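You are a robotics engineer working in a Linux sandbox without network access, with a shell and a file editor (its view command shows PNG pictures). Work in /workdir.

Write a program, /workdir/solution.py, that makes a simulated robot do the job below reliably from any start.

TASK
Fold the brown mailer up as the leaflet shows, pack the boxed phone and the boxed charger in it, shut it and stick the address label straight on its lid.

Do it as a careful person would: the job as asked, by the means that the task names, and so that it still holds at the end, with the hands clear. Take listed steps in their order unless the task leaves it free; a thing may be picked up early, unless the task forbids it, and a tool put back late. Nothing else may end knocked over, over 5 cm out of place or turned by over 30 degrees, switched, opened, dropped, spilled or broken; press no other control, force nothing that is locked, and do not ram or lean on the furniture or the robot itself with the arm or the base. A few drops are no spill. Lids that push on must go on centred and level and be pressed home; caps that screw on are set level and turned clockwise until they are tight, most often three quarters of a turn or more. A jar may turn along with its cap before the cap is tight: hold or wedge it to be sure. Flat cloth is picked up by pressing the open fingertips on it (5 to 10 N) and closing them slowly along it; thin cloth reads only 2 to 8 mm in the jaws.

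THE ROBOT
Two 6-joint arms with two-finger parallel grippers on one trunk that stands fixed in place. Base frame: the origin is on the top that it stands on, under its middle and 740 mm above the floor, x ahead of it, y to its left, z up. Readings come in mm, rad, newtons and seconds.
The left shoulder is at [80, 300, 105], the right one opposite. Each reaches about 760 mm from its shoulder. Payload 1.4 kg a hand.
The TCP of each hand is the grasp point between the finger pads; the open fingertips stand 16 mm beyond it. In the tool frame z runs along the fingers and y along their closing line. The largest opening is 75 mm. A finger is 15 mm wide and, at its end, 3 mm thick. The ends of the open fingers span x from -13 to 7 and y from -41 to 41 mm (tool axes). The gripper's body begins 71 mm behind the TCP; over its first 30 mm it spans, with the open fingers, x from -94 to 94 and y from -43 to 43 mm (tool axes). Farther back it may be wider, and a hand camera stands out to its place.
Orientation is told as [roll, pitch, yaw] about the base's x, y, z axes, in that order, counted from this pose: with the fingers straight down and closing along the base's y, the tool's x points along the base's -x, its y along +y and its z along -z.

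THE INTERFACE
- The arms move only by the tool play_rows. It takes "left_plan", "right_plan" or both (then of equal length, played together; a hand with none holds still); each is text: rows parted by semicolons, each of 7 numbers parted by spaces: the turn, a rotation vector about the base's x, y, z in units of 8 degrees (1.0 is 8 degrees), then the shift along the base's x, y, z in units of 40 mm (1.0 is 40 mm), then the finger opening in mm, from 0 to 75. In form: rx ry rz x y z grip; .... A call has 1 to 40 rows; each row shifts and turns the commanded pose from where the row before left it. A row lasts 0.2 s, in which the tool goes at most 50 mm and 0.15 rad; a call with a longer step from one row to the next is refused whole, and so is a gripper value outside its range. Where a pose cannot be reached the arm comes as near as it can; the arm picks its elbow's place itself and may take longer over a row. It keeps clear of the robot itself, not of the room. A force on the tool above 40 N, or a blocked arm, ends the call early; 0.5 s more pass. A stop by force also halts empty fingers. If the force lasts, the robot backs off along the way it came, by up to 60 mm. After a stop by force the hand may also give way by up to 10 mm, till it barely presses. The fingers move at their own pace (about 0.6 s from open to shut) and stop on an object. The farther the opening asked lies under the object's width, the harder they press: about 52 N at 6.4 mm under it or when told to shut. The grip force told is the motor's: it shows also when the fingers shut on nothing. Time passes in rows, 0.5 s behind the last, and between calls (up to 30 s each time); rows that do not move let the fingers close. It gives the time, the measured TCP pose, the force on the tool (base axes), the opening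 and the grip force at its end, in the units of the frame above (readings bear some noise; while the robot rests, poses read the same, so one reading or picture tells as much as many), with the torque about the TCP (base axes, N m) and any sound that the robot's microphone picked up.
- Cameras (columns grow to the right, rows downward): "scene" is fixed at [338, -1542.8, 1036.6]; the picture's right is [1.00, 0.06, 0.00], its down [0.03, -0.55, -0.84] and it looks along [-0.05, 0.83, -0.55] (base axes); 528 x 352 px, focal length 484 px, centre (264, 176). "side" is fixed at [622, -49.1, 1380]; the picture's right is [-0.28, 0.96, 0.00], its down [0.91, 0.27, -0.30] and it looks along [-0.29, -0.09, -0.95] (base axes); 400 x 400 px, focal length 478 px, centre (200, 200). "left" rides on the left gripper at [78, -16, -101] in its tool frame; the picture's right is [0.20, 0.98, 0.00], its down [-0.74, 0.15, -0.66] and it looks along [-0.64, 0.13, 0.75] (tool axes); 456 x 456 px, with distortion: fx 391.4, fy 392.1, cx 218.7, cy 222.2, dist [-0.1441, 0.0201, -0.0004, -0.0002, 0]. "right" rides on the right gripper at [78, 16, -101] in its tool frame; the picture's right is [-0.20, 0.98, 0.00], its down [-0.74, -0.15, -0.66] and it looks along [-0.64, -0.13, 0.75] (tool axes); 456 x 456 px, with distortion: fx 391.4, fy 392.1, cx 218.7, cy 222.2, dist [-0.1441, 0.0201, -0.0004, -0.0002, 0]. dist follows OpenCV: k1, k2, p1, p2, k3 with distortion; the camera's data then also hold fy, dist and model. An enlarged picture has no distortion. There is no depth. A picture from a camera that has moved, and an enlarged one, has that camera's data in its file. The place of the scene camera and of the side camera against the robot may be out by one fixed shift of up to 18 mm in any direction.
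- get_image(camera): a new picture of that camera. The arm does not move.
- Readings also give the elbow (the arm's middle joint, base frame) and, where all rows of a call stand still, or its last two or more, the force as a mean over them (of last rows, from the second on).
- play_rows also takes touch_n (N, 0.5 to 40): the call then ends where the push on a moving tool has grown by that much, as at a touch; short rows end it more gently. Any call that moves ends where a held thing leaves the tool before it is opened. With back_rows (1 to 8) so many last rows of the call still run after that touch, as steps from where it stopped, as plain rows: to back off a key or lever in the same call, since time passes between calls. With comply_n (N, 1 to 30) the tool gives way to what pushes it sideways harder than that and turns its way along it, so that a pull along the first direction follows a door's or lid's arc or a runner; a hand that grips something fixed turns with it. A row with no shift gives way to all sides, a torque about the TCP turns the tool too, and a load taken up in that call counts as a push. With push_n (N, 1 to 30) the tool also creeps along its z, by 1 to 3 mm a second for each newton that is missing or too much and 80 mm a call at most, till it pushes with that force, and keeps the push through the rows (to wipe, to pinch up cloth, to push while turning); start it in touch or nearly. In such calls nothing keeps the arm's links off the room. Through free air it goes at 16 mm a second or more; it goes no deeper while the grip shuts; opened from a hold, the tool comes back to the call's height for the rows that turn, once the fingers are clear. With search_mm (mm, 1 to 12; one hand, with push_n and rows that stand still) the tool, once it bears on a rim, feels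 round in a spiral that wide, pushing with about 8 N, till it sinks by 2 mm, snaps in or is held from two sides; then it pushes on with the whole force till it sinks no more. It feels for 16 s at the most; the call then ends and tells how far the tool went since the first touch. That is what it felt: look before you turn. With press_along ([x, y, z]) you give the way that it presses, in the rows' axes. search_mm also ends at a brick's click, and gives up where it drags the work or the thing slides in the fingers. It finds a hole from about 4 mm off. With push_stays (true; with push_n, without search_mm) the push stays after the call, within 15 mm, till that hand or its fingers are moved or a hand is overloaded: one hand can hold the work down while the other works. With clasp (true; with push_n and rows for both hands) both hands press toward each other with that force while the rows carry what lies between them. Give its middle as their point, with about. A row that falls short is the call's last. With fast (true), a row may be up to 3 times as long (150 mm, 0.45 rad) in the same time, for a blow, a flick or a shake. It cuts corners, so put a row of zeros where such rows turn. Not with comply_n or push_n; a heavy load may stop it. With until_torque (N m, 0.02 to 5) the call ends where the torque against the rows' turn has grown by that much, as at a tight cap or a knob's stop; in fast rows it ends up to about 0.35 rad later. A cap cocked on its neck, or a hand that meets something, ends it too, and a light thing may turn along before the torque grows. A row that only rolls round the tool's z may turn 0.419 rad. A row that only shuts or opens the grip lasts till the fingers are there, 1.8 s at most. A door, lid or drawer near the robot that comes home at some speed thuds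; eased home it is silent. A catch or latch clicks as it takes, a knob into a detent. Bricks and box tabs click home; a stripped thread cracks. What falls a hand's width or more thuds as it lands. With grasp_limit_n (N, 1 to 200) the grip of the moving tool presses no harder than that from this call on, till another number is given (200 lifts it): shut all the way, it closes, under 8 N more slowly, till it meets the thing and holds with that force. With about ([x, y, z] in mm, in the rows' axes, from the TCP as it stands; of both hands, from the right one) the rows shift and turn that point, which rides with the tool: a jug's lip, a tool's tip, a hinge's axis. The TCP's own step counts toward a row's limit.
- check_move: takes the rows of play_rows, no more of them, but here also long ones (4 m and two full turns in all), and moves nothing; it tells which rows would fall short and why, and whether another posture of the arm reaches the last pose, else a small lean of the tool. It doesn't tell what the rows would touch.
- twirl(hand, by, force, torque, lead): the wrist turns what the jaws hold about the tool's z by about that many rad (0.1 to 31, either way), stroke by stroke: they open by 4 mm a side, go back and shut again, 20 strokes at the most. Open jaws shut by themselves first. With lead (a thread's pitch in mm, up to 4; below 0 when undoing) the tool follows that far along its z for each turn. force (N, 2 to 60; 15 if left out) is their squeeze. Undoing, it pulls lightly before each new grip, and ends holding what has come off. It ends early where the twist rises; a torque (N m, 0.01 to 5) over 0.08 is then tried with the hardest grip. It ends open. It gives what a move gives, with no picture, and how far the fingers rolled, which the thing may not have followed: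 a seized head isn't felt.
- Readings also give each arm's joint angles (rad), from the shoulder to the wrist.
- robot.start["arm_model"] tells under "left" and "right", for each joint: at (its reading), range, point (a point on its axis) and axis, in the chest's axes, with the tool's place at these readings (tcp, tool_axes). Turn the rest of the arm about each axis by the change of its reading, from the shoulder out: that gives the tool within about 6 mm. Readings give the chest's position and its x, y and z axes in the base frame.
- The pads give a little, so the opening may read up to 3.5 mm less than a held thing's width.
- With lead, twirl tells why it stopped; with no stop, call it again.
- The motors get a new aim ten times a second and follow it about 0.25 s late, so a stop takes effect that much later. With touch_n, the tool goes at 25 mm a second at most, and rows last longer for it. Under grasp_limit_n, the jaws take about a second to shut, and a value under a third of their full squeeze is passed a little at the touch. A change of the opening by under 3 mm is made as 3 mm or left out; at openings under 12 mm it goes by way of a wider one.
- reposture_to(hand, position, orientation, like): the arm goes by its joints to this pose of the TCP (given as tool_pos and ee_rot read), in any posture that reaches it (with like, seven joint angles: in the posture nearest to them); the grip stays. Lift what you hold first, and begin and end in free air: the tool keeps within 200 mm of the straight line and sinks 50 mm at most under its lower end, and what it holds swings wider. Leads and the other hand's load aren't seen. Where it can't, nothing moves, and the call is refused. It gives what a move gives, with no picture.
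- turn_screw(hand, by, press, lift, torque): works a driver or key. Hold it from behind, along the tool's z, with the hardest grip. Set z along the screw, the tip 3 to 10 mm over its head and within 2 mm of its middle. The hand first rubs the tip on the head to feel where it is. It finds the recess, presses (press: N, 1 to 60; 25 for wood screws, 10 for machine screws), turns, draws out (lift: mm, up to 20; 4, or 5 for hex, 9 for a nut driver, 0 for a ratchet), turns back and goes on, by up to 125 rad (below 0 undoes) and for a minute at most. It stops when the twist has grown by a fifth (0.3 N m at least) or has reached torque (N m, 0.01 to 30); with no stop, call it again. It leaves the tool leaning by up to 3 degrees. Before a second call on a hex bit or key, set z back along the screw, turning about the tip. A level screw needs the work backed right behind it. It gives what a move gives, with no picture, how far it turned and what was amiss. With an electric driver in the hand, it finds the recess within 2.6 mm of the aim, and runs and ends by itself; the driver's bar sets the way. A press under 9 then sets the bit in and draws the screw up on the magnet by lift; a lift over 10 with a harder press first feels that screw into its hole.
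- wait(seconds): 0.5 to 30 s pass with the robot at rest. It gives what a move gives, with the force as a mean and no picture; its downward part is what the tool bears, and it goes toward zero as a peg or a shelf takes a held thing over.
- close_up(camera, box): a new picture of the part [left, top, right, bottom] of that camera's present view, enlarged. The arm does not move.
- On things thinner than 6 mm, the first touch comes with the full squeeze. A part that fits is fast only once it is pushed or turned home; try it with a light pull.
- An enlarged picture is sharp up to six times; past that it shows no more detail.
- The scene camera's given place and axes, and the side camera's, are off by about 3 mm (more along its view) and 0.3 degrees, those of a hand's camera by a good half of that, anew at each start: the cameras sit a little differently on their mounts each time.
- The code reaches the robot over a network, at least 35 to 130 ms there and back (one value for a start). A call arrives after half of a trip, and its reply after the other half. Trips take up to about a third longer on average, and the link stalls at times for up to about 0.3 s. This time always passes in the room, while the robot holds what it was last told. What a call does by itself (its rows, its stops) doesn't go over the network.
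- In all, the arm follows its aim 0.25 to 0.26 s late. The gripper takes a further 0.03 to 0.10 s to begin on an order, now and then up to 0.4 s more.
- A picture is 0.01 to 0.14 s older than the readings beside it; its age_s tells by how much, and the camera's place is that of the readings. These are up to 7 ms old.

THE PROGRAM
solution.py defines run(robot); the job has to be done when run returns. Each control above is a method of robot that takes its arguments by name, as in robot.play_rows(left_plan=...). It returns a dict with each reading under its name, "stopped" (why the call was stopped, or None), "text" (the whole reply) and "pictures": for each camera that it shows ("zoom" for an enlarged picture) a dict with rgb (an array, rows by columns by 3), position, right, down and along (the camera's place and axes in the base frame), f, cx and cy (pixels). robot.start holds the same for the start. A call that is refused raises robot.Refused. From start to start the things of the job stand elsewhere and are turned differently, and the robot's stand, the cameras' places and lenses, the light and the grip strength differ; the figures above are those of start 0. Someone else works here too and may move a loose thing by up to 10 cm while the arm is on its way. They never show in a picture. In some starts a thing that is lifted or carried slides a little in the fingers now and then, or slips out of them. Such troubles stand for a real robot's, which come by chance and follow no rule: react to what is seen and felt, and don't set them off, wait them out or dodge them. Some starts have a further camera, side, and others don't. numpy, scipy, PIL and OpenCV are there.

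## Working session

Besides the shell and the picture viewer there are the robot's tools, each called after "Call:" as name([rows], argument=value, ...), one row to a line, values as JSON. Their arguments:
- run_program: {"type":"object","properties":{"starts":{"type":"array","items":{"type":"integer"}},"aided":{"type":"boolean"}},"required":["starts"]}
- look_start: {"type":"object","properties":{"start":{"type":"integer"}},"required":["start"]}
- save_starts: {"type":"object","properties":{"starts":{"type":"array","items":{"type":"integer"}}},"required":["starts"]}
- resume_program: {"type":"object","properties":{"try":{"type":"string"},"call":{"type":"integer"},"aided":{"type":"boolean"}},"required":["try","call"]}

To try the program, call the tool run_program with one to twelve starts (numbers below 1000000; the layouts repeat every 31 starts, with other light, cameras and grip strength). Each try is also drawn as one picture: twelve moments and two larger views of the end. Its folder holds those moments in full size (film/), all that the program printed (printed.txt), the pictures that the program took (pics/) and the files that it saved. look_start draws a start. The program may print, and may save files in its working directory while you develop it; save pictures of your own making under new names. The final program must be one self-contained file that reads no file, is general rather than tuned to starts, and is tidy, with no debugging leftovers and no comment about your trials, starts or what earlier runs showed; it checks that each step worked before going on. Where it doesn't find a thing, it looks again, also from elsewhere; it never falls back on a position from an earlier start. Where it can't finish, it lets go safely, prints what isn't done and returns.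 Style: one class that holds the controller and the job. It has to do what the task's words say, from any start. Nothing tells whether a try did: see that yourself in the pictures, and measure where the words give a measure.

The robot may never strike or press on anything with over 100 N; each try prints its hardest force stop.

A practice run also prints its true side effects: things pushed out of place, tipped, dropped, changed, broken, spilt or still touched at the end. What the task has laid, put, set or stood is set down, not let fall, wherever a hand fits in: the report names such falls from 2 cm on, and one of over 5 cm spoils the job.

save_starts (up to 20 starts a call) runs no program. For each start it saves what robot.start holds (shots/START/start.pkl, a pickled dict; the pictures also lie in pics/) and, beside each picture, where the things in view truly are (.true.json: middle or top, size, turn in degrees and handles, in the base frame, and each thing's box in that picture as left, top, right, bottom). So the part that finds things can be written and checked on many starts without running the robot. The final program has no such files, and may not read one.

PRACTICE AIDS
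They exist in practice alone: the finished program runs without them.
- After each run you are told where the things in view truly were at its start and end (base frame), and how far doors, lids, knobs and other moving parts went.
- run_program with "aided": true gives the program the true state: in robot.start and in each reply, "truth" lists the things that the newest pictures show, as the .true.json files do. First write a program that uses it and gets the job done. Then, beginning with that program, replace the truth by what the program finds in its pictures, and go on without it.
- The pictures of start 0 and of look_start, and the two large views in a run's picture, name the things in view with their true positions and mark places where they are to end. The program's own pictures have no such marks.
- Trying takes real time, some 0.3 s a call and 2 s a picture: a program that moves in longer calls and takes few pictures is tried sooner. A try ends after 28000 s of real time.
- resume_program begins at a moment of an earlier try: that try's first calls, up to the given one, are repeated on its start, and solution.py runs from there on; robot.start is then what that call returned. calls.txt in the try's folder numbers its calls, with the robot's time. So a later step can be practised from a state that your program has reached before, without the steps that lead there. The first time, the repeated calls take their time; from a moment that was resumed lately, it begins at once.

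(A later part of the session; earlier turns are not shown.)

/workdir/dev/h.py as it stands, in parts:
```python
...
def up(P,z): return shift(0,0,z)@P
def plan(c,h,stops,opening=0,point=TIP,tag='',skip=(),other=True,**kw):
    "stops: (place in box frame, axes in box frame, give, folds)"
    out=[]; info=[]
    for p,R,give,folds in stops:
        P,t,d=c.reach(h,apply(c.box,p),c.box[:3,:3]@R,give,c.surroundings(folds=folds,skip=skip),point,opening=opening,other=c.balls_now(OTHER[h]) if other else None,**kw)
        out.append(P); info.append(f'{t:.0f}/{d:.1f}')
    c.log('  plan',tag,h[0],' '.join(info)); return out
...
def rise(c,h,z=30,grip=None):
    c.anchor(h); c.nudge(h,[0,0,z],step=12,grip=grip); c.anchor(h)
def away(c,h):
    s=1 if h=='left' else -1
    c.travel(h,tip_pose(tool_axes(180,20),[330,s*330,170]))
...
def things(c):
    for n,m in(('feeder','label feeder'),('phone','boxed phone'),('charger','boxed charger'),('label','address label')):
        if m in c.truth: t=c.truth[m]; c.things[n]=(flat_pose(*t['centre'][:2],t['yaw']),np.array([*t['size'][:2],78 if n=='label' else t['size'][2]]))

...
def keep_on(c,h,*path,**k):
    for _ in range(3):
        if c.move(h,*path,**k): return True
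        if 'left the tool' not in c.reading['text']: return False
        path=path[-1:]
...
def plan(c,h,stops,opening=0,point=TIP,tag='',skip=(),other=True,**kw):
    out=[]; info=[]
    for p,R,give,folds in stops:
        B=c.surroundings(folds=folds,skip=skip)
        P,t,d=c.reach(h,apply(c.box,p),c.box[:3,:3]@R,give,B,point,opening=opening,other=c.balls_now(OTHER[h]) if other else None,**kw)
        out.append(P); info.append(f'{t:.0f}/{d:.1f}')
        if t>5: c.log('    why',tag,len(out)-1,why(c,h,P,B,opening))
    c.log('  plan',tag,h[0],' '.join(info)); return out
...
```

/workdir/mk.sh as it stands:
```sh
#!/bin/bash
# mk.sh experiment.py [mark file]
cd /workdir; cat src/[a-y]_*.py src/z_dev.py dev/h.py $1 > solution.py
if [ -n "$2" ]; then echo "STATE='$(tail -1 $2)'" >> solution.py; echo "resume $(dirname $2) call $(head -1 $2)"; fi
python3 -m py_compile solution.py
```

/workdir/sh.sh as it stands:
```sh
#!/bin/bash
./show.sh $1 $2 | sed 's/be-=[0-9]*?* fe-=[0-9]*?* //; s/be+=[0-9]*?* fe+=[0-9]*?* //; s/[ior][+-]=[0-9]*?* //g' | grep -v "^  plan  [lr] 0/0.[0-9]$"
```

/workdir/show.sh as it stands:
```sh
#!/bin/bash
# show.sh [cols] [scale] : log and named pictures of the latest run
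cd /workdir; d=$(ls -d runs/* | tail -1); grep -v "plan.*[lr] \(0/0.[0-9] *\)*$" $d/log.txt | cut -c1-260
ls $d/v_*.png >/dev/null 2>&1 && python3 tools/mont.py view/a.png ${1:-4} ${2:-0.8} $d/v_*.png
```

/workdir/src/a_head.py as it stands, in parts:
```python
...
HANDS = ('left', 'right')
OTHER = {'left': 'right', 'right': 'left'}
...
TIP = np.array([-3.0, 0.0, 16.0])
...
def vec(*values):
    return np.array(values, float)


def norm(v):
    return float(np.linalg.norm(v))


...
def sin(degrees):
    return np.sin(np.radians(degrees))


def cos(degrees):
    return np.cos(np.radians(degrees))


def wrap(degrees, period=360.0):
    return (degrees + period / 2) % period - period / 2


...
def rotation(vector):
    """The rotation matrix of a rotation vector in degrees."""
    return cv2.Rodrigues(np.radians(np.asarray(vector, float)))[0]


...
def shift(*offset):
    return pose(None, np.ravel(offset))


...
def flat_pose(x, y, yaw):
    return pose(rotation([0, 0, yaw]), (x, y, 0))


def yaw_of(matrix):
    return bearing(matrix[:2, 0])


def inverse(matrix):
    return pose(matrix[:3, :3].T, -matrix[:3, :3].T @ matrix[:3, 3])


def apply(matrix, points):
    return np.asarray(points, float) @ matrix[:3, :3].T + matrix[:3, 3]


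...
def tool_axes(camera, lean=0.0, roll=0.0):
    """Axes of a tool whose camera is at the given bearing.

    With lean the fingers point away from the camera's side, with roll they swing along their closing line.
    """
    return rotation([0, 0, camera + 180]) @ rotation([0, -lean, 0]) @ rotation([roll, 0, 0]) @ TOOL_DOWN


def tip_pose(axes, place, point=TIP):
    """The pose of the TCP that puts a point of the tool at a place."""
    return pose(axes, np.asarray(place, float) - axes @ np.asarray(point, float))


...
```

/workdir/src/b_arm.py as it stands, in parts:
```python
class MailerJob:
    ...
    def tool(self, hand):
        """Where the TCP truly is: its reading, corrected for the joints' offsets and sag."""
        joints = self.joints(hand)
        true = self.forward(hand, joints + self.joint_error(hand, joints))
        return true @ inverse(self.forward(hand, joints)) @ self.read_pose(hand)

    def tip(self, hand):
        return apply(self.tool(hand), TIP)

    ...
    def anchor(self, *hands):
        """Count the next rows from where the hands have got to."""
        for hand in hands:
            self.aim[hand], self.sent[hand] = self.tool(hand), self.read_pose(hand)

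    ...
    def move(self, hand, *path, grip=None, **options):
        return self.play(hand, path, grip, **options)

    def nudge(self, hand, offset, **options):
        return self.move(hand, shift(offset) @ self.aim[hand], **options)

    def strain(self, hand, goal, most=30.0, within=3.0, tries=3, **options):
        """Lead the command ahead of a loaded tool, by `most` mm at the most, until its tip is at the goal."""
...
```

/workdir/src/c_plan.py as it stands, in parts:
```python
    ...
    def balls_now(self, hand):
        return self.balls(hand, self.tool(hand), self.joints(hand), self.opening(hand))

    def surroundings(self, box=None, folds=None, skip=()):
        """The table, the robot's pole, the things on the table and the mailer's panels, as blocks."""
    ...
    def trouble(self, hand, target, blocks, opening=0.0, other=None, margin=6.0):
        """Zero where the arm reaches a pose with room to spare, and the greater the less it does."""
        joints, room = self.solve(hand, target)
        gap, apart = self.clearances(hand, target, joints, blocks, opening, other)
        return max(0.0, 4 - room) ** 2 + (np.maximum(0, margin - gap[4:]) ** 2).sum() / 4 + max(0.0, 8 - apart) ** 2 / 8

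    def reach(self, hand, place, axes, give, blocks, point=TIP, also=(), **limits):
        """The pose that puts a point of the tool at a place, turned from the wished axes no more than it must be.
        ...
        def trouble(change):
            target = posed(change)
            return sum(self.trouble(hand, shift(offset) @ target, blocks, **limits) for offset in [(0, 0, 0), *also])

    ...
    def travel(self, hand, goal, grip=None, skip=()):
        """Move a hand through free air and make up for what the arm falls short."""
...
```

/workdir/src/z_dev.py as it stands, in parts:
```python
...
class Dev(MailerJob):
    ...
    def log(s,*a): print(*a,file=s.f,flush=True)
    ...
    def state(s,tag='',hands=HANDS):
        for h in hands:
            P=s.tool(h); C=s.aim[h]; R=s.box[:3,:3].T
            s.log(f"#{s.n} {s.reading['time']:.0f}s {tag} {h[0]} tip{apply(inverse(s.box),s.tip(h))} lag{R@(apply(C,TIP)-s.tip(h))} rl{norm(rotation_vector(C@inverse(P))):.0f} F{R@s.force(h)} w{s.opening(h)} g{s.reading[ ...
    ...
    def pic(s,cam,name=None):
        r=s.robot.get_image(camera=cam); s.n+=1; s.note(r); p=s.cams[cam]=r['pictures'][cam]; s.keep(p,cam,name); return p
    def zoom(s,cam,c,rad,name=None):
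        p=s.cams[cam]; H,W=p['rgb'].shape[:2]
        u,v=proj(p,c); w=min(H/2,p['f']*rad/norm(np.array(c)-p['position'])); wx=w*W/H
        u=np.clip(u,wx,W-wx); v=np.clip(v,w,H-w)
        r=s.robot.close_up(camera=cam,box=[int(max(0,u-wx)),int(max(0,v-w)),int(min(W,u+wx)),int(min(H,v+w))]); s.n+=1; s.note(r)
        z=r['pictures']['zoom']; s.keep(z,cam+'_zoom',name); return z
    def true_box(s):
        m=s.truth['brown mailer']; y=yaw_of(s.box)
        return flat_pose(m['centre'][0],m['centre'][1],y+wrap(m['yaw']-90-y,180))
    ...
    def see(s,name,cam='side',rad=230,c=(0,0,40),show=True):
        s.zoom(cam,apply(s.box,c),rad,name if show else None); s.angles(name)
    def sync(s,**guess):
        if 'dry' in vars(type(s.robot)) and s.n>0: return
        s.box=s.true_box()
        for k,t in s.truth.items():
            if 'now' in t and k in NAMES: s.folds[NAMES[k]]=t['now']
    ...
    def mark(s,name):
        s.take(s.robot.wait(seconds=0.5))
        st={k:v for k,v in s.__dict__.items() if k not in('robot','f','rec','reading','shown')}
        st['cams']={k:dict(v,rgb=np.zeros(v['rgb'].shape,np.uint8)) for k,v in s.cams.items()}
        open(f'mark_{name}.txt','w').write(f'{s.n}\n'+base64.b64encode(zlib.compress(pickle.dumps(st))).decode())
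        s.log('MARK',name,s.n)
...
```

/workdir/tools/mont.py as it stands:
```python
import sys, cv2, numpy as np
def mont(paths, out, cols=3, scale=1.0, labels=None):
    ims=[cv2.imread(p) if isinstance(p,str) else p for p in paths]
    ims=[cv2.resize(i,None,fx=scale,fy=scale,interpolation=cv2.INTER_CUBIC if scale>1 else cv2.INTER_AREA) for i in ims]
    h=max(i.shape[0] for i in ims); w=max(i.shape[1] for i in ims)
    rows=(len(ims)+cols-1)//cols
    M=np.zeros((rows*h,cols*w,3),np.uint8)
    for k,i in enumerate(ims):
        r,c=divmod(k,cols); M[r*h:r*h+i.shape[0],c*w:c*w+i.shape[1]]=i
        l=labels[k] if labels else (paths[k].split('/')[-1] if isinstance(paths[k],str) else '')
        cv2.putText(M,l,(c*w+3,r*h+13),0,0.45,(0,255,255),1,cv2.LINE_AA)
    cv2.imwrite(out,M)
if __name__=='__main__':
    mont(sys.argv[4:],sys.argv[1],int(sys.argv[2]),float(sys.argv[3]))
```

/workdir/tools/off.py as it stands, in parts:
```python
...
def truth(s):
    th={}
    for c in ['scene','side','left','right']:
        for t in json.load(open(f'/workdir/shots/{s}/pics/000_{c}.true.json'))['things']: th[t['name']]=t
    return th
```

```bash
cd /workdir && ./sh.sh 5 0.8
```

```text
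  T#427 s [249.  -9.   2.] 137 0 back=91 front=90 w-=98 lid=39 w+=87 flap=70
#429 763s stop r tip[-67.7  -0.4  35.4] lag[-2.3  0.4  0.6] rl1 F[-1.8 -2.3  0.4] w0.0 g43.0
  T#430 stop [249.  -9.   2.] 137 0 back=91 front=90 w-=98 lid=39 w+=87 flap=70?
  plan  l 5/6.9
#434 774s touch l tip[ 39.3   0.5 125.5] lag[-3.2 -2.5  0.7] rl1 F[ 4.8 -1.4 -0.3] w56.8 g0.3
  T#435 touch [248.  -9.   2.] 137 0 back=91 front=90 w-=98 lid=52 w+=88 flap=73
#438 777s f37 l tip[ 35.6  -1.1 119.1] lag[-11.7   0.6   2.1] rl2 F[ 5.7 -0.8 -0.7] w48.0 g1.4
  T#439 f37 [249.  -9.   2.] 137 0 back=91 front=90 w-=98 lid=55 w+=88 flap=91
#441 781s f34 l tip[ 30.4  -0.8 109.9] lag[-14.7   3.2   8.5] rl4 F[ 7.9 -2.8  0.3] w35.9 g1.1
  T#442 f34 [251. -11.   2.] 137 0 back=89 front=90 w-=98 lid=60 w+=88 flap=116
#444 783s f26 l tip[35.2 -1.2 97.4] lag[-13.9   4.3  11.1] rl4 F[ 7.3 -3.   0.2] w35.9 g2.3
  T#445 f26 [254. -13.   2.] 136 0 back=89 front=90 w-=98 lid=68 w+=88 flap=116
#448 787s f19 l tip[38.7 -0.5 86.1] lag[-15.4   4.1  13.1] rl4 F[ 7.5 -2.5  0.1] w36.0 g2.0
  T#449 f19 [255. -14.   2.] 136 0 back=89 front=90 w-=98 lid=75 w+=89 flap=116
#450 790s let l tip[46.1  0.4 89.9] lag[-1.8 -0.4 -0.1] rl1 F[ 3.8 -1.9 -0.1] w35.9 g1.7
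  T#451 let [255. -13.   2.] 136 0 back=91 front=90 w-=98 lid=73 w+=89 flap=101
#452 792s 10 l tip[48.3  1.2 84. ] lag[-1.8 -1.4  0.5] rl0 F[ 4.5 -1.5  0.7] w35.6 g0.1
  T#453 10 [255. -13.   2.] 136 0 back=91 front=90 w-=98 lid=80 w+=89 flap=98
#455 794s 0 l tip[49.7  1.  67.8] lag[-1.4 -4.4  1.6] rl0 F[-3.1  2.7  3.4] w35.6 g0.2
  T#456 0 [255. -13.   2.] 136 0 back=91 front=89 w-=98 lid=90 w+=89 flap=90
#457 796s press l tip[49.5  1.4 64.9] lag[-1.2 -4.8  4.5] rl0 F[-1.9  2.6  7.9] w35.5 g0.1
  T#458 pressed [255. -13.   2.] 136 0 back=91 front=89 w-=98 lid=91 w+=89 flap=89
  T#460 free [254. -12.   2.] 136 0 back=91 front=89 w-=98 lid=91 w+=89 flap=89
  T#463 shut [254. -12.   2.] 136 0 back=91 front=89? w-=98 lid=91 w+=89 flap=89
  T#464 shut [254. -12.   2.] 136 0 back=91 front=89? w-=98 lid=91 w+=89 flap=89
MARK shut 465
```

View /workdir/view/a.png

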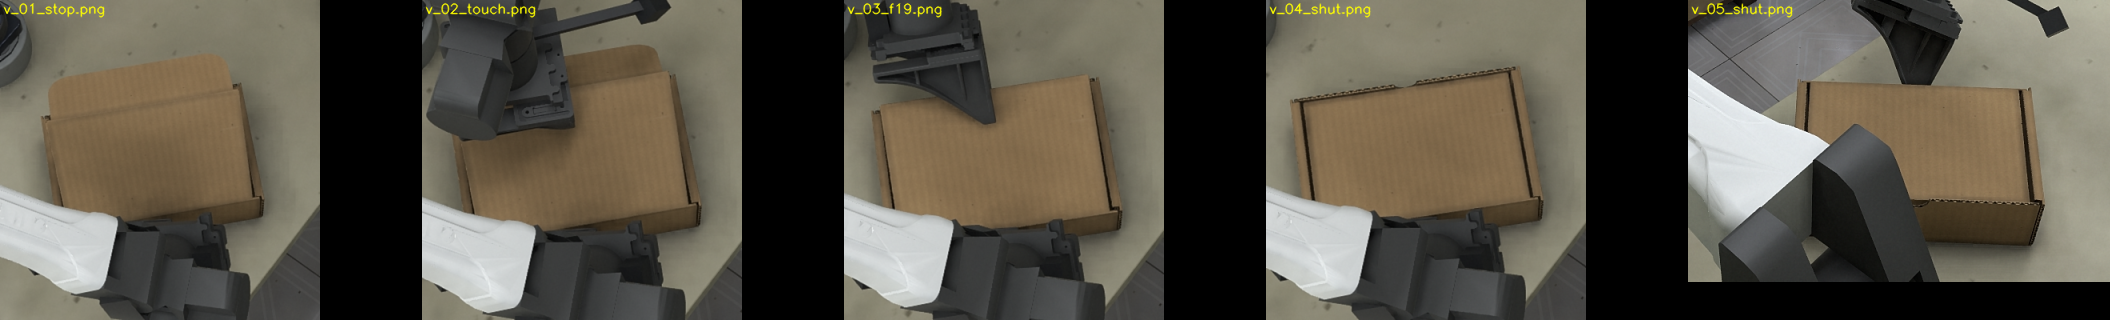

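```bash
cd /workdir && cat > dev/x8.py <<'EOF'
def exp(c):
    c.anchor('right'); c.nudge('right',c.box[:3,:3]@vec(-30,0,30)); away(c,'right')
    c.travel('left',tip_pose(tool_axes(180,20),[330,130,170])); c.mark('clear')
    c.log(c.truth['address label']); c.log(c.truth['label feeder'])
    c.zoom('side',[350,343,70],90,'feeder'); c.zoom('scene',[350,343,70],100,'feeder')
    c.travel('left',tip_pose(tool_axes(0,-10),[365,343,130])); c.pic('left','top')
    c.travel('left',tip_pose(tool_axes(-90,20),[400,320,100])); c.pic('left','side')
EOF
./mk.sh dev/x8.py runs/055_start13/mark_shut.txt; ls view pics | head -50
```

```text
resume runs/055_start13 call 465
pics:

view:
a.png
cal13.pkl
rect_raw.png
```

Call:
resume_program(try="runs/055_start13", call=465, aided=true)

```text
start 13: the program ran to its end; ended at 823 s after 11 calls; force stops 0; side effects: none; picture: runs/056_start13/film.png
truly, at the start (base frame, mm): brown mailer middle [262.0, 17.0, 2.0], turned 92.0 degrees; boxed phone middle [286.0, -343.0, 9.0], turned -174.0 degrees; brown mailer inside top [258.0, 16.0, 3.0], turned 92.0 degrees; boxed charger middle [173.0, -410.0, 10.0], turned 87.0 degrees; address label middle [367.0, 341.0, 75.0], turned 83.0 degrees; label feeder middle [330.0, 346.0, 38.0], turned 83.0 degrees; brown mailer right front ear middle [354.0, 155.0, 2.0], turned to -0.0 degrees (shut 90.0, open 0.0); brown mailer right inner wall middle [254.0, 226.0, 2.0], turned to 0.0 degrees (shut 90.0, open 0.0); brown mailer left inner wall middle [270.0, -193.0, 2.0], turned to 0.0 degrees (shut 90.0, open 0.0); brown mailer right wall top middle [255.0, 191.0, 2.0], turned to 0.0 degrees (shut 90.0, open 0.0); brown mailer left front ear middle [364.0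, -115.0, 2.0], turned to -0.0 degrees (shut 90.0, open 0.0); brown mailer left wall top middle [268.0, -158.0, 2.0], turned to 0.0 degrees (shut 90.0, open 0.0); brown mailer right outer wall middle [257.0, 156.0, 2.0], turned to 0.0 degrees (shut 90.0, open 0.0); brown mailer left outer wall middle [267.0, -123.0, 2.0], turned to 0.0 degrees (shut 90.0, open 0.0); brown mailer front wall middle [360.0, 20.0, 2.0], turned to 0.0 degrees (shut 90.0, open 0.0); brown mailer right back ear middle [160.0, 148.0, 2.0], turned to 0.0 degrees (shut 90.0, open 0.0)
truly, at the end (base frame, mm): address label middle [367.0, 341.0, 75.0], turned 83.0 degrees; label feeder middle [330.0, 346.0, 38.0], turned 83.0 degrees; brown mailer left wall top middle [327.0, 64.0, 65.0], turned to 81.8 degrees (shut 90.0, open 0.0); brown mailer left inner wall middle [324.0, 61.0, 34.0], turned to 97.5 degrees (shut 90.0, open 0.0); brown mailer right wall top middle [180.0, -87.0, 65.0], turned to 80.6 degrees (shut 90.0, open 0.0); brown mailer back wall middle [301.0, -58.0, 33.0], turned to 91.0 degrees (shut 90.0, open 0.0); brown mailer right outer wall middle [178.0, -90.0, 33.0], turned to 89.6 degrees (shut 90.0, open 0.0); brown mailer right inner wall middle [183.0, -84.0, 35.0], turned to 98.7 degrees (shut 90.0, open 0.0); brown mailer front wall middle [205.0, 35.0, 33.0], turned to 89.4 degrees (shut 90.0, open 0.0); brown mailer tuck flap middle [208.0, 33.0, 32.0], turned to 88.6 degrees (shut 90.0, open 0.0); brown mailer lid middle [254.0, -12.0, 62.0], turned to 91.0 degrees (shut 90.0, open 0.0); folded orange t-shirt middle [190.0, -736.0, 29.0], turned 91.0 degrees
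truly, parts that move: brown mailer right front ear turns from 90 (shut) to 0 (open) degrees: -0 at the start, -0 to -0 on the way, -0 at the end; brown mailer right inner wall turns from 90 (shut) to 0 (open) degrees: 0 at the start, 0 to 98.8 on the way, 98.7 at the end; brown mailer left inner wall turns from 90 (shut) to 0 (open) degrees: 0 at the start, 0 to 97.5 on the way, 97.5 at the end; brown mailer right wall top turns from 90 (shut) to 0 (open) degrees: 0 at the start, 0 to 80.6 on the way, 80.6 at the end; brown mailer left front ear turns from 90 (shut) to 0 (open) degrees: -0 at the start, -0 to -0 on the way, -0 at the end; brown mailer left wall top turns from 90 (shut) to 0 (open) degrees: 0 at the start, 0 to 81.8 on the way, 81.8 at the end; brown mailer right outer wall turns from 90 (shut) to 0 (open) degrees: 0 at the start, 0 to 89.6 on the way, 89.6 at the end; brown mailer left outer wall turns from 90 (shut) to 0 (open) degrees: 0 at the start, 0 to 89.6 on the way, 89.6 at the end
```

```bash
cd /workdir && ./sh.sh 4 1.0
```

```text
MARK clear 470
{'name': 'address label', 'centre': [367.0, 341.0, 75.0], 'size': [60.0, 90.0, 0.0], 'yaw': 83.0, 'tilt': 0, 'foot_top_z': [74.0, 76.0], 'at': 815.1}
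{'name': 'label feeder', 'centre': [330.0, 346.0, 38.0], 'size': [120.0, 118.0, 75.0], 'yaw': 83.0, 'tilt': 0, 'foot_top_z': [0.0, 75.0], 'at': 815.1}
   >> left hand out of reach, approached as far as the arm can: row 21 (row 21: joint 6 at its end (1 is at the shoulder); short by 4.0 mm and 0.105 rad)
   !! limit -51.7 left [-10. -10. 112.  69.  88. 170.]
```

View /workdir/view/a.png

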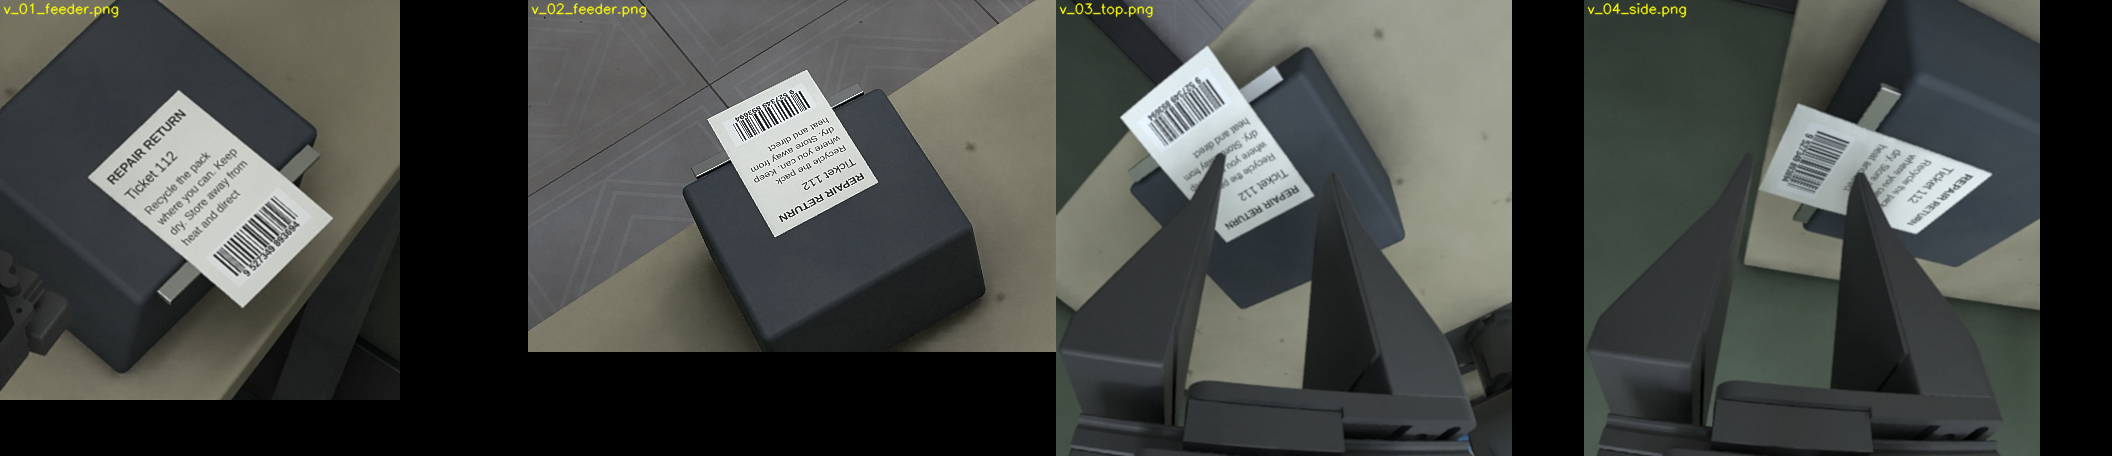

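```bash
cd /workdir && cat tools/off.py && python3 - <<'EOF'
import sys; sys.path.insert(0,'tools')
from off import *
import numpy as np
for k in range(31):
    t=truth(k)
    t={a['name']:a for a in t} if isinstance(t,list) else t
    l=t.get('address label'); f=t.get('label feeder'); m=t['brown mailer']
    d=np.array(l['centre'][:2])-f['centre'][:2]; a=np.degrees(np.arctan2(d[1],d[0])); e=np.array(l['centre'][:2])+35*d/np.linalg.norm(d)
    L=e-[80,300]; R=e-[80,-300]
    print(k,l['size'],f['size'],'end',e.round(),'dir %.0f off %.0f'%(a,np.linalg.norm(d)),'yaw',l['yaw'],'L %.0f@%.0f R %.0f@%.0f'%(np.linalg.norm(L),np.degrees(np.arctan2(L[1],L[0])),np.linalg.norm(R),np.degrees(np.arctan2(R[1],R[0]))),'box',m['centre'][:2],m['yaw'])
EOF
ls runs/00*/ | head -60
```

```text
import glob,pickle,sys,os,json
exec(compile(''.join(open(f).read() for f in sorted(glob.glob('/workdir/src/[a-y]_*.py'))),'SRC','exec'))
np.set_printoptions(precision=1, suppress=True, linewidth=200)
sys.path.insert(0,'/workdir/tools')
from mont import mont
class Fake:
    def __init__(s,k): s.start=pickle.load(open(f'/workdir/shots/{k}/start.pkl','rb'))
def truth(s):
    th={}
    for c in ['scene','side','left','right']:
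        for t in json.load(open(f'/workdir/shots/{s}/pics/000_{c}.true.json'))['things']: th[t['name']]=t
    return th
0 [60.0, 90.0, 0.0] [120.0, 118.0, 75.0] end [275. 211.] dir -7 off 38 yaw 83.0 L 214@-24 R 547@69 box [233.0, -131.0] 70.0
1 [60.0, 90.0, 0.0] [120.0, 118.0, 75.0] end [321. 124.] dir 12 off 38 yaw 102.0 L 298@-36 R 488@60 box [293.0, -226.0] 91.0
2 [60.0, 90.0, 0.0] [120.0, 118.0, 75.0] end [274. 158.] dir -16 off 37 yaw 74.0 L 240@-36 R 497@67 box [251.0, -228.0] 119.0
3 [60.0, 90.0, 0.0] [120.0, 118.0, 75.0] end [225. 101.] dir -20 off 38 yaw 70.0 L 246@-54 R 426@70 box [270.0, -182.0] 117.0
4 [60.0, 90.0, 0.0] [120.0, 118.0, 75.0] end [276. 385.] dir -11 off 38 yaw 80.0 L 214@24 R 713@74 box [263.0, 59.0] 93.0
5 [60.0, 90.0, 0.0] [120.0, 118.0, 75.0] end [293. 165.] dir -6 off 38 yaw 84.0 L 252@-32 R 512@65 box [312.0, -187.0] 82.0
6 [60.0, 90.0, 0.0] [120.0, 118.0, 75.0] end [284. 507.] dir -12 off 38 yaw 77.0 L 290@45 R 832@76 box [233.0, 133.0] 103.0
7 [60.0, 90.0, 0.0] [120.0, 118.0, 75.0] end [321. 155.] dir 0 off 38 yaw 90.0 L 281@-31 R 515@62 box [248.0, -196.0] 55.0
runs/003_start14/:
blank.png
calls.txt
film
film.png
label.png
leaf.png
leaf1.png
leaf2.png
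leaf3.png
leaf4.png
pics
printed.txt
solution.py

runs/004_start4/:
pics

runs/005_start0/:
calls.txt
film
film.png
g_left.png
g_right.png
pics
printed.txt
solution.py

runs/006_start13/:
calls.txt
film
film.png
log.txt
pics
printed.txt
rec.pkl
solution.py
v_all.png

runs/007_start13/:
calls.txt
film
film.png
log.txt
pics
printed.txt
rec.pkl
solution.py
v_01_drag.png
v_02_drag.png
v_03_touch.png
v_04_in.png
v_05_a15.png
v_06_a30.png
v_07_a50.png
v_08_up.png
v_09_off.png

runs/008_start13/:
calls.txtTraceback (most recent call last):
  File "<stdin>", line 8, in <module>
TypeError: 'NoneType' object is not subscriptable
```

```bash
cd /workdir && python3 - <<'EOF'
import sys; sys.path.insert(0,'tools')
from off import *
for k in range(8,31):
    t=truth(k)
    l=t.get('address label'); f=t.get('label feeder'); m=t['brown mailer']
    if not l or not f: print(k,l,f); continue
    d=np.array(l['centre'][:2])-f['centre'][:2]; a=np.degrees(np.arctan2(d[1],d[0])); e=np.array(l['centre'][:2])+35*d/np.linalg.norm(d)
    L=e-[80,300]; R=e-[80,-300]
    print(k,'end',e.round(),'dir %.0f off %.0f'%(a,np.linalg.norm(d)),'L %.0f@%.0f R %.0f@%.0f'%(np.linalg.norm(L),np.degrees(np.arctan2(L[1],L[0])),np.linalg.norm(R),np.degrees(np.arctan2(R[1],R[0]))),'box',m['centre'][:2],m['yaw'])
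EOF
python3 tools/mont.py view/a.png 2 1.0 runs/003_start14/leaf.png runs/003_start14/leaf4.png
```

```text
8 {'name': 'address label', 'centre': [181.0, 91.0, 75.0], 'size': [60.0, 90.0, 0.0], 'yaw': 54.0, 'tilt': 0, 'foot_top_z': [74.0, 76.0]} None
9 {'name': 'address label', 'centre': [182.0, 96.0, 75.0], 'size': [60.0, 90.0, 0.0], 'yaw': 111.0, 'tilt': 0, 'foot_top_z': [74.0, 76.0]} None
10 end [254. 190.] dir -2 off 38 L 206@-32 R 520@70 box [246.0, -210.0] 70.0
11 end [406. 164.] dir -5 off 38 L 353@-23 R 567@55 box [303.0, -208.0] 90.0
12 end [309. 165.] dir 9 off 38 L 265@-30 R 519@64 box [237.0, -206.0] 124.0
13 end [402. 336.] dir -8 off 37 L 324@6 R 713@63 box [262.0, 17.0] 92.0
14 end [246. 170.] dir -3 off 38 L 211@-38 R 499@71 box [238.0, -233.0] 96.0
15 end [287. 187.] dir 9 off 37 L 236@-29 R 529@67 box [223.0, -184.0] 80.0
16 end [388. 144.] dir -18 off 38 L 345@-27 R 540@55 box [305.0, -149.0] 94.0
17 end [286. 169.] dir 0 off 38 L 244@-32 R 512@66 box [282.0, -210.0] 107.0
18 end [209. 154.] dir 17 off 38 L 195@-48 R 472@74 box [260.0, -190.0] 110.0
19 end [292. 254.] dir -3 off 38 L 217@-12 R 593@69 box [256.0, -159.0] 66.0
20 end [337. 172.] dir -6 off 38 L 287@-26 R 538@61 box [291.0, -220.0] 84.0
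21 end [361. 291.] dir -3 off 38 L 281@-2 R 655@65 box [249.0, 18.0] 117.0
22 {'name': 'address label', 'centre': [180.0, 131.0, 75.0], 'size': [60.0, 90.0, 0.0], 'yaw': 102.0, 'tilt': 0, 'foot_top_z': [74.0, 76.0]} None
23 end [250. 120.] dir -3 off 38 L 247@-47 R 453@68 box [280.0, -226.0] 114.0
24 end [278.  81.] dir -9 off 37 L 295@-48 R 430@63 box [281.0, -220.0] 115.0
25 {'name': 'address label', 'centre': [161.0, 124.0, 75.0], 'size': [60.0, 90.0, 0.0], 'yaw': 107.0, 'tilt': 0, 'foot_top_z': [74.0, 76.0]} None
26 end [262. 158.] dir 34 off 37 L 231@-38 R 492@68 box [310.0, -238.0] 81.0
27 end [389.  87.] dir -2 off 38 L 375@-35 R 495@51 box [271.0, -250.0] 60.0
28 end [364. 134.] dir 25 off 38 L 329@-30 R 518@57 box [249.0, -290.0] 87.0
29 end [330.  93.] dir -20 off 37 L 325@-40 R 466@58 box [273.0, -234.0] 113.0
30 end [286. 272.] dir 9 off 38 L 207@-8 R 608@70 box [229.0, -73.0] 59.0
```

View /workdir/view/a.png

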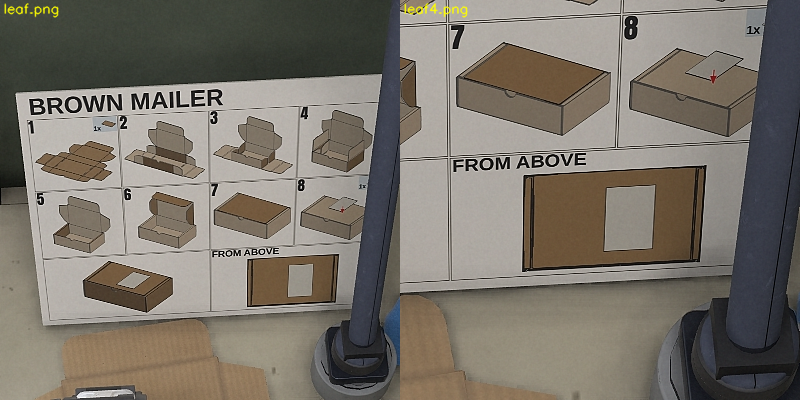

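```bash
cd /workdir && cat >> dev/h.py <<'EOF'

def label_axes(s,tilt,dev=0):
    "label frame: x toward the overhang; the tool points to s*y and down, its camera toward -x"
    z=vec(0,s*cos(tilt),-sin(tilt)); x=vec(-1,0,0)
    return rotation([0,0,-s*dev])@np.c_[x,np.cross(z,x),z]
def take_label(c,hands=HANDS):
    t=c.truth['address label']; L=flat_pose(*t['centre'][:2],t['yaw']-90)@shift(0,0,75); best=[]
    c.things.pop('label',None)
    for h in hands:
        for s in(1,-1):
            for tilt in(25,30,35,40,45):
                for dev in(-10,0,10,20,30):
                    P=L@tip_pose(label_axes(s,tilt,dev),[36,-s*16,-2],(0,0,16))
                    tr=c.trouble(h,P,c.surroundings(),26,c.balls_now(OTHER[h]),margin=3)
                    best.append((tr+(tilt/20)**2+(dev/20)**2,tr,h,s,tilt,dev,P))
    best.sort(key=lambda b:b[0]); [c.log('  opt',*b[:6]) for b in best[:4]]
    _,_,h,s,tilt,dev,P=best[0]
    A=shift(L[:3,:3]@vec(25,-s*25,5))@P
    c.travel(h,A,30); c.move(h,P,step=6); c.strain(h,P,most=8,within=1,tries=2); c.state('at',[h]); c.pic(h,'at'); c.zoom('side',L[:3,3],110,'at')
    c.move(h,grip=0,rest=2,tag='pinch'); c.pic(h,'pinch')
    for k,d in enumerate(([5,0,12],[0,0,15],[10,0,20],[20,0,40])):
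        keep_on(c,h,shift(L[:3,:3]@vec(*d))@c.aim[h],step=4); c.state('peel',[h]); c.pic(h,f'peel{k}'); c.log(c.truth['address label'])
    c.zoom('side',c.tip(h),110,'off'); c.zoom('scene',c.tip(h),110,'off'); c.log(c.truth['address label'],c.truth['label feeder'])
    c.held=(h,s,tilt,dev)
EOF
cat > dev/x8.py <<'EOF'
def exp(c):
    c.see('s',show=False); c.sync(); c.things.pop('phone',None); take_label(c); c.mark('label')
EOF
./mk.sh dev/x8.py runs/056_start13/mark_clear.txt
```

```text
resume runs/056_start13 call 470
```

Call:
resume_program(try="runs/056_start13", call=470, aided=true)

```text
start 13: the program ran to its end; ended at 829 s after 19 calls; force stops 0; side effects: post label is still touched; picture: runs/057_start13/film.png
truly, at the start (base frame, mm): brown mailer middle [262.0, 17.0, 2.0], turned 92.0 degrees; boxed phone middle [286.0, -343.0, 9.0], turned -174.0 degrees; brown mailer inside top [258.0, 16.0, 3.0], turned 92.0 degrees; boxed charger middle [173.0, -410.0, 10.0], turned 87.0 degrees; address label middle [367.0, 341.0, 75.0], turned 83.0 degrees; label feeder middle [330.0, 346.0, 38.0], turned 83.0 degrees; brown mailer right front ear middle [354.0, 155.0, 2.0], turned to -0.0 degrees (shut 90.0, open 0.0); brown mailer right inner wall middle [254.0, 226.0, 2.0], turned to 0.0 degrees (shut 90.0, open 0.0); brown mailer left inner wall middle [270.0, -193.0, 2.0], turned to 0.0 degrees (shut 90.0, open 0.0); brown mailer right wall top middle [255.0, 191.0, 2.0], turned to 0.0 degrees (shut 90.0, open 0.0); brown mailer left front ear middle [364.0, -115.0, 2.0], turned to -0.0 degrees (shut 90.0, open 0.0); brown mailer left wall top middle [268.0, -158.0, 2.0], turned to 0.0 degrees (shut 90.0, open 0.0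); brown mailer right outer wall middle [257.0, 156.0, 2.0], turned to 0.0 degrees (shut 90.0, open 0.0); brown mailer left outer wall middle [267.0, -123.0, 2.0], turned to 0.0 degrees (shut 90.0, open 0.0); brown mailer front wall middle [360.0, 20.0, 2.0], turned to 0.0 degrees (shut 90.0, open 0.0); brown mailer right back ear middle [160.0, 148.0, 2.0], turned to 0.0 degrees (shut 90.0, open 0.0)
truly, at the end (base frame, mm): address label middle [379.0, 341.0, 93.0], turned 82.0 degrees; label feeder middle [330.0, 346.0, 38.0], turned 83.0 degrees; brown mailer left wall top middle [327.0, 64.0, 65.0], turned to 81.8 degrees (shut 90.0, open 0.0); brown mailer left outer wall middle [329.0, 66.0, 33.0], turned to 89.6 degrees (shut 90.0, open 0.0); brown mailer left inner wall middle [324.0, 61.0, 34.0], turned to 97.5 degrees (shut 90.0, open 0.0); brown mailer right wall top middle [180.0, -87.0, 65.0], turned to 80.6 degrees (shut 90.0, open 0.0); brown mailer back wall middle [301.0, -58.0, 33.0], turned to 91.0 degrees (shut 90.0, open 0.0); brown mailer right outer wall middle [178.0, -90.0, 33.0], turned to 89.6 degrees (shut 90.0, open 0.0); brown mailer right inner wall middle [183.0, -84.0, 35.0], turned to 98.7 degrees (shut 90.0, open 0.0); brown mailer front wall middle [205.0, 35.0, 33.0], turned to 89.4 degrees (shut 90.0, open 0.0); brown mailer lid middle [254.0, -12.0, 62.0], turned to 91.0 degrees (shut 90.0, open 0.0); folded orange t-shirt middle [190.0, -736.0, 29.0], turned 91.0 degrees
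truly, parts that move: brown mailer right front ear turns from 90 (shut) to 0 (open) degrees: -0 at the start, -0 to -0 on the way, -0 at the end; brown mailer right inner wall turns from 90 (shut) to 0 (open) degrees: 0 at the start, 0 to 98.7 on the way, 98.7 at the end; brown mailer left inner wall turns from 90 (shut) to 0 (open) degrees: 0 at the start, 0 to 97.5 on the way, 97.5 at the end; brown mailer right wall top turns from 90 (shut) to 0 (open) degrees: 0 at the start, 0 to 80.6 on the way, 80.6 at the end; brown mailer left front ear turns from 90 (shut) to 0 (open) degrees: -0 at the start, -0 to -0 on the way, -0 at the end; brown mailer left wall top turns from 90 (shut) to 0 (open) degrees: 0 at the start, 0 to 81.8 on the way, 81.8 at the end; brown mailer right outer wall turns from 90 (shut) to 0 (open) degrees: 0 at the start, 0 to 89.6 on the way, 89.6 at the end; brown mailer left outer wall turns from 90 (shut) to 0 (open) degrees: 0 at the start, 0 to 89.6 on the way, 89.6 at the end
```

```bash
cd /workdir && ./sh.sh 5 0.8
```

```text
  T#471 s [253. -12.   2.] 136 0 back=91 front=89 w-=98 lid=91 w+=89 flap=89
  opt 2.2354778872887096 0.6729778872887098 left 1 25 0
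  opt 2.25 0.0 left 1 30 0
  opt 2.819077541988282 1.2565775419882816 right 1 25 0
  opt 3.0625 0.0 left 1 35 0
   >> left hand out of reach, approached as far as the arm can: row 10 (row 10: joint 4 at its end (1 is at the shoulder); short by 3.0 mm and 0.035 rad)
   !! limit -7.3 left [ 25.  49.  68.  95. 150.  37.]
#474 821s at l tip[ 122.7 -343.5   72.9] lag[-1.9 -1.1  2.5] rl0 F[ 0.1  0.5 -1.8] w29.6 g0.0
#477 822s pinch l tip[ 122.9 -345.2   77.3] lag[-2.1  0.6 -1.9] rl1 F[-1.1  1.   0.3] w0.0 g56.2
   !! limit -0.2 left [ 22.  41.  79.  88. 151.  32.]
#479 824s peel l tip[ 118.1 -348.2   86.9] lag[-1.3  0.5  0.5] rl1 F[ 1.3  0.1 -0.6] w0.0 g56.4
{'name': 'address label', 'centre': [373.0, 340.0, 84.0], 'size': [60.0, 90.0, 0.0], 'yaw': 83.0, 'tilt': 14, 'foot_top_z': [75.0, 93.0], 'at': 823.8}
   >> left hand out of reach, approached as far as the arm can: row 3 (row 3: joint 4 at its end (1 is at the shoulder); short by 6.0 mm and 0.017 rad)
   !! limit -3.1 left [ 22.  40.  77.  91. 151.  32.]
#481 825s peel l tip[ 118.6 -349.4   91.6] lag[0. 0. 0.] rl0 F[-0.3  0.4 -1.8] w0.0 g55.4
{'name': 'address label', 'centre': [373.0, 341.0, 86.0], 'size': [60.0, 90.0, 0.0], 'yaw': 83.0, 'tilt': 20, 'foot_top_z': [75.0, 98.0], 'at': 825.1}
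   >> left hand out of reach, approached as far as the arm can: row 3 (row 3: joint 4 at its end (1 is at the shoulder); short by 5.0 mm and 0.0 rad)
   !! limit -4.6 left [ 21.  41.  74.  93. 152.  31.]
#483 826s peel l tip[ 117.5 -351.3   97.4] lag[0. 0. 0.] rl0 F[ 1.8  0.6 -1.2] w0.0 g55.9
{'name': 'address label', 'centre': [375.0, 340.0, 89.0], 'size': [60.0, 90.0, 0.0], 'yaw': 83.0, 'tilt': 26, 'foot_top_z': [75.0, 104.0], 'at': 826.3}
   >> left hand out of reach, approached as far as the arm can: row 3 (row 3: joint 4 at its end (1 is at the shoulder); short by 5.0 mm and 0.0 rad)
   !! limit -10.1 left [ 21.  43.  65.  98. 152.  29.]
#485 828s peel l tip[ 115.9 -354.8  103.2] lag[0. 0. 0.] rl0 F[ 0.5  1.3 -2.2] w0.0 g56.1
{'name': 'address label', 'centre': [379.0, 340.0, 93.0], 'size': [60.0, 90.0, 0.0], 'yaw': 82.0, 'tilt': 29, 'foot_top_z': [75.0, 110.0], 'at': 827.5}
{'name': 'address label', 'centre': [379.0, 340.0, 93.0], 'size': [60.0, 90.0, 0.0], 'yaw': 82.0, 'tilt': 29, 'foot_top_z': [75.0, 110.0], 'at': 827.5} {'name': 'label feeder', 'centre': [330.0, 346.0, 38.0], 'size': [120.0, 118.0, 75.0], 'yaw': 83.0, 'tilt': 
MARK label 489
```

View /workdir/view/a.png

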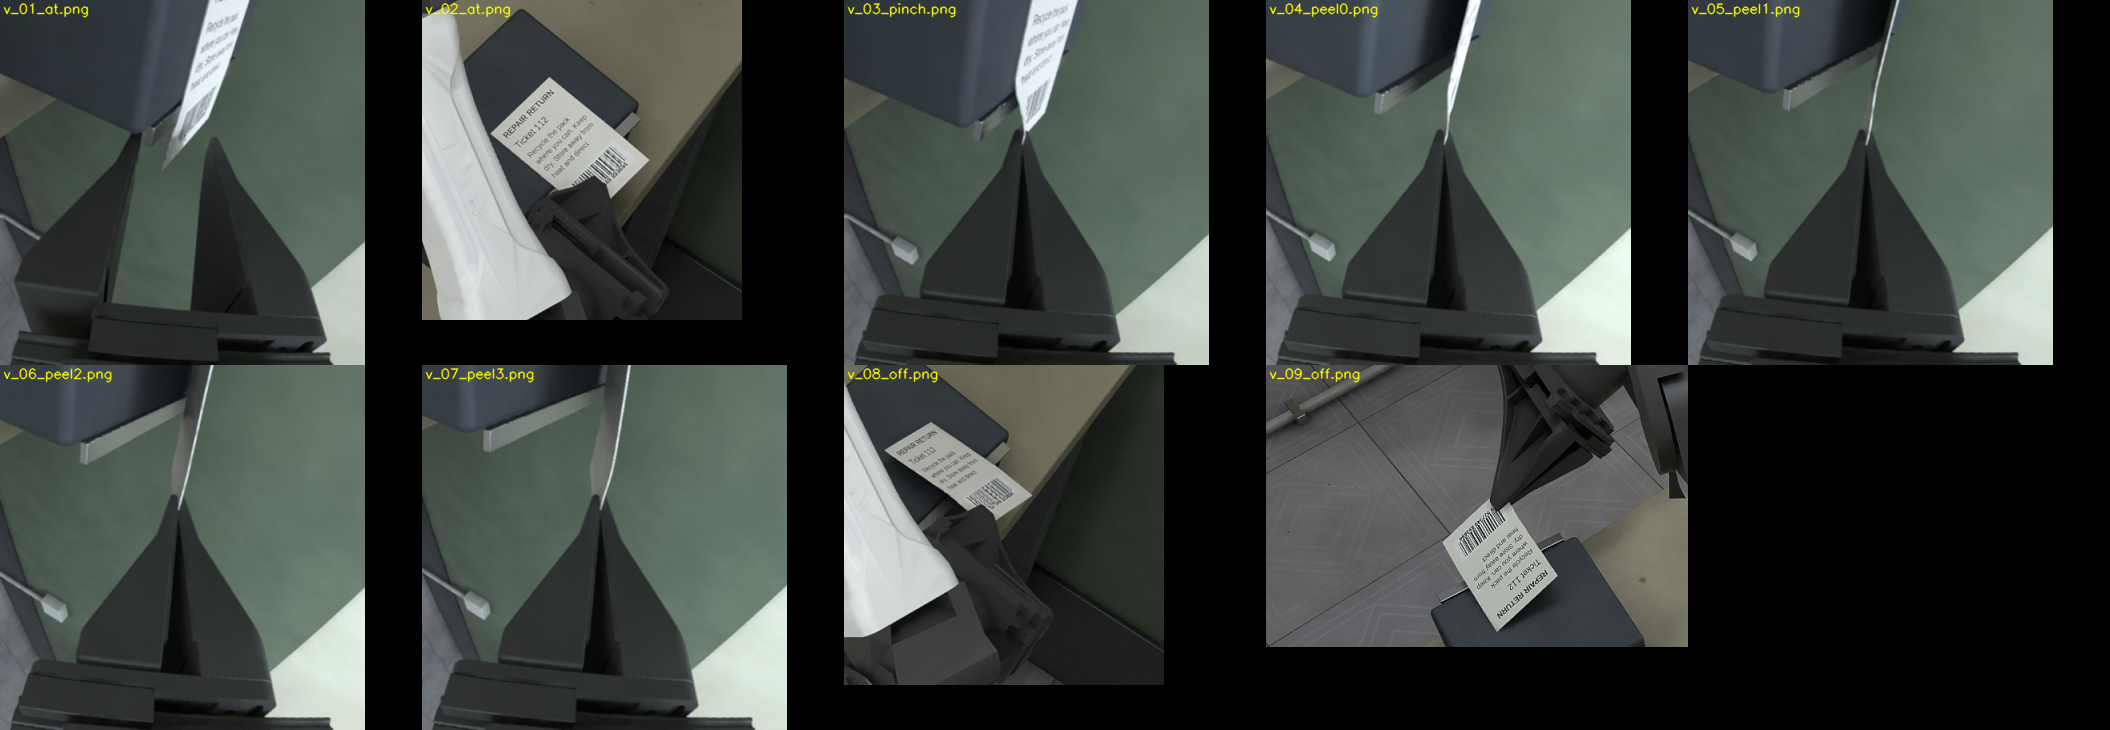

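```bash
cd /workdir && cat >> dev/h.py <<'EOF'
def lay_label(c):
    h,s,tilt,dev=c.held; o=OTHER[h]
    def lab(tag,show=True):
        c.see(tag,c=(0,10,66),rad=110,show=show); t=c.truth['address label']; c.log('   label',apply(inverse(c.true_box()),t['centre']),round(wrap(t['yaw']-90-yaw_of(c.true_box()),180),1),t['tilt'],t['foot_top_z'])
    P,t,d=c.reach(h,c.tip(h)+[30,-20,45],c.tool(h)[:3,:3],(25,25,25),c.surroundings()); c.anchor(h); c.move(h,P,step=8)
    best=[]
    for tl in(25,30,35,40,45,50):
      for yaw in(0,180):
        G=c.box@flat_pose(0,20,yaw)@shift(0,0,66)
        P=G@tip_pose(label_axes(s,tl,dev),[36,-s*16,6],(0,0,16))
        best.append((sum(c.trouble(h,up(P,z),c.surroundings(),0,None,margin=3) for z in(0,30))+(tl/20)**2,tl,yaw,P,G))
    best.sort(key=lambda b:b[0]); c.log(best[0][:3],best[1][:3]); _,tl,yaw,P,G=best[0]
    A,t,d=c.reach(h,apply(P,TIP)+[0,0,75],P[:3,:3],(15,15,15),c.surroundings())
    c.things['safe']=(c.box,vec(140,220,110)); c.travel(h,A); del c.things['safe']; lab('over'); c.pic(h,'over')
    z=46*sin(tl)
    c.move(h,up(P,z+8),step=6); c.strain(h,up(P,z+8),most=8,within=1); lab('near',False)
    c.move(h,shift(apply(c.aim[h],TIP)-c.tip(h))@up(P,z-8),step=4); lab('touch',False)
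    c.move(h,shift(apply(c.aim[h],TIP)-c.tip(h))@shift(G[:3,:3]@vec(0,-s*46*(1-cos(tl))*0.7,0))@P,step=4,tag='down'); lab('down'); c.pic(h,'down')
    Q=plan(c,o,[(apply(inverse(c.box)@G,[-18,s*8,zz]),tool_axes(90,35),(20,20,40),{}) for zz in(35,4)],skip=['lid'],tag='press')
    c.travel(o,Q[0],0); c.move(o,Q[1],step=6); c.move(o,rest=6,push_n=5,press_along=[0,0,-1],push_stays=True,tag='press'); lab('pressed'); c.mark('pressed')
    c.move(h,up(c.aim[h],5),grip=[12],rest=2,step=3); lab('open'); c.pic(h,'open')
    for k in range(3):
        keep_on(c,h,shift(G[:3,:3]@vec(8,-s*10,2))@c.aim[h],step=3); c.state('out',[h]); lab('out'); 
    c.pic(h,'out'); rise(c,h,20); away(c,h); rise(c,o,30); lab('free'); away(c,o); c.see('end','scene',c=(0,10,66),rad=100)
EOF
cat > dev/x8.py <<'EOF'
def exp(c):
    lay_label(c); c.mark('laid')
EOF
./mk.sh dev/x8.py runs/057_start13/mark_label.txt
```

```text
resume runs/057_start13 call 489
```

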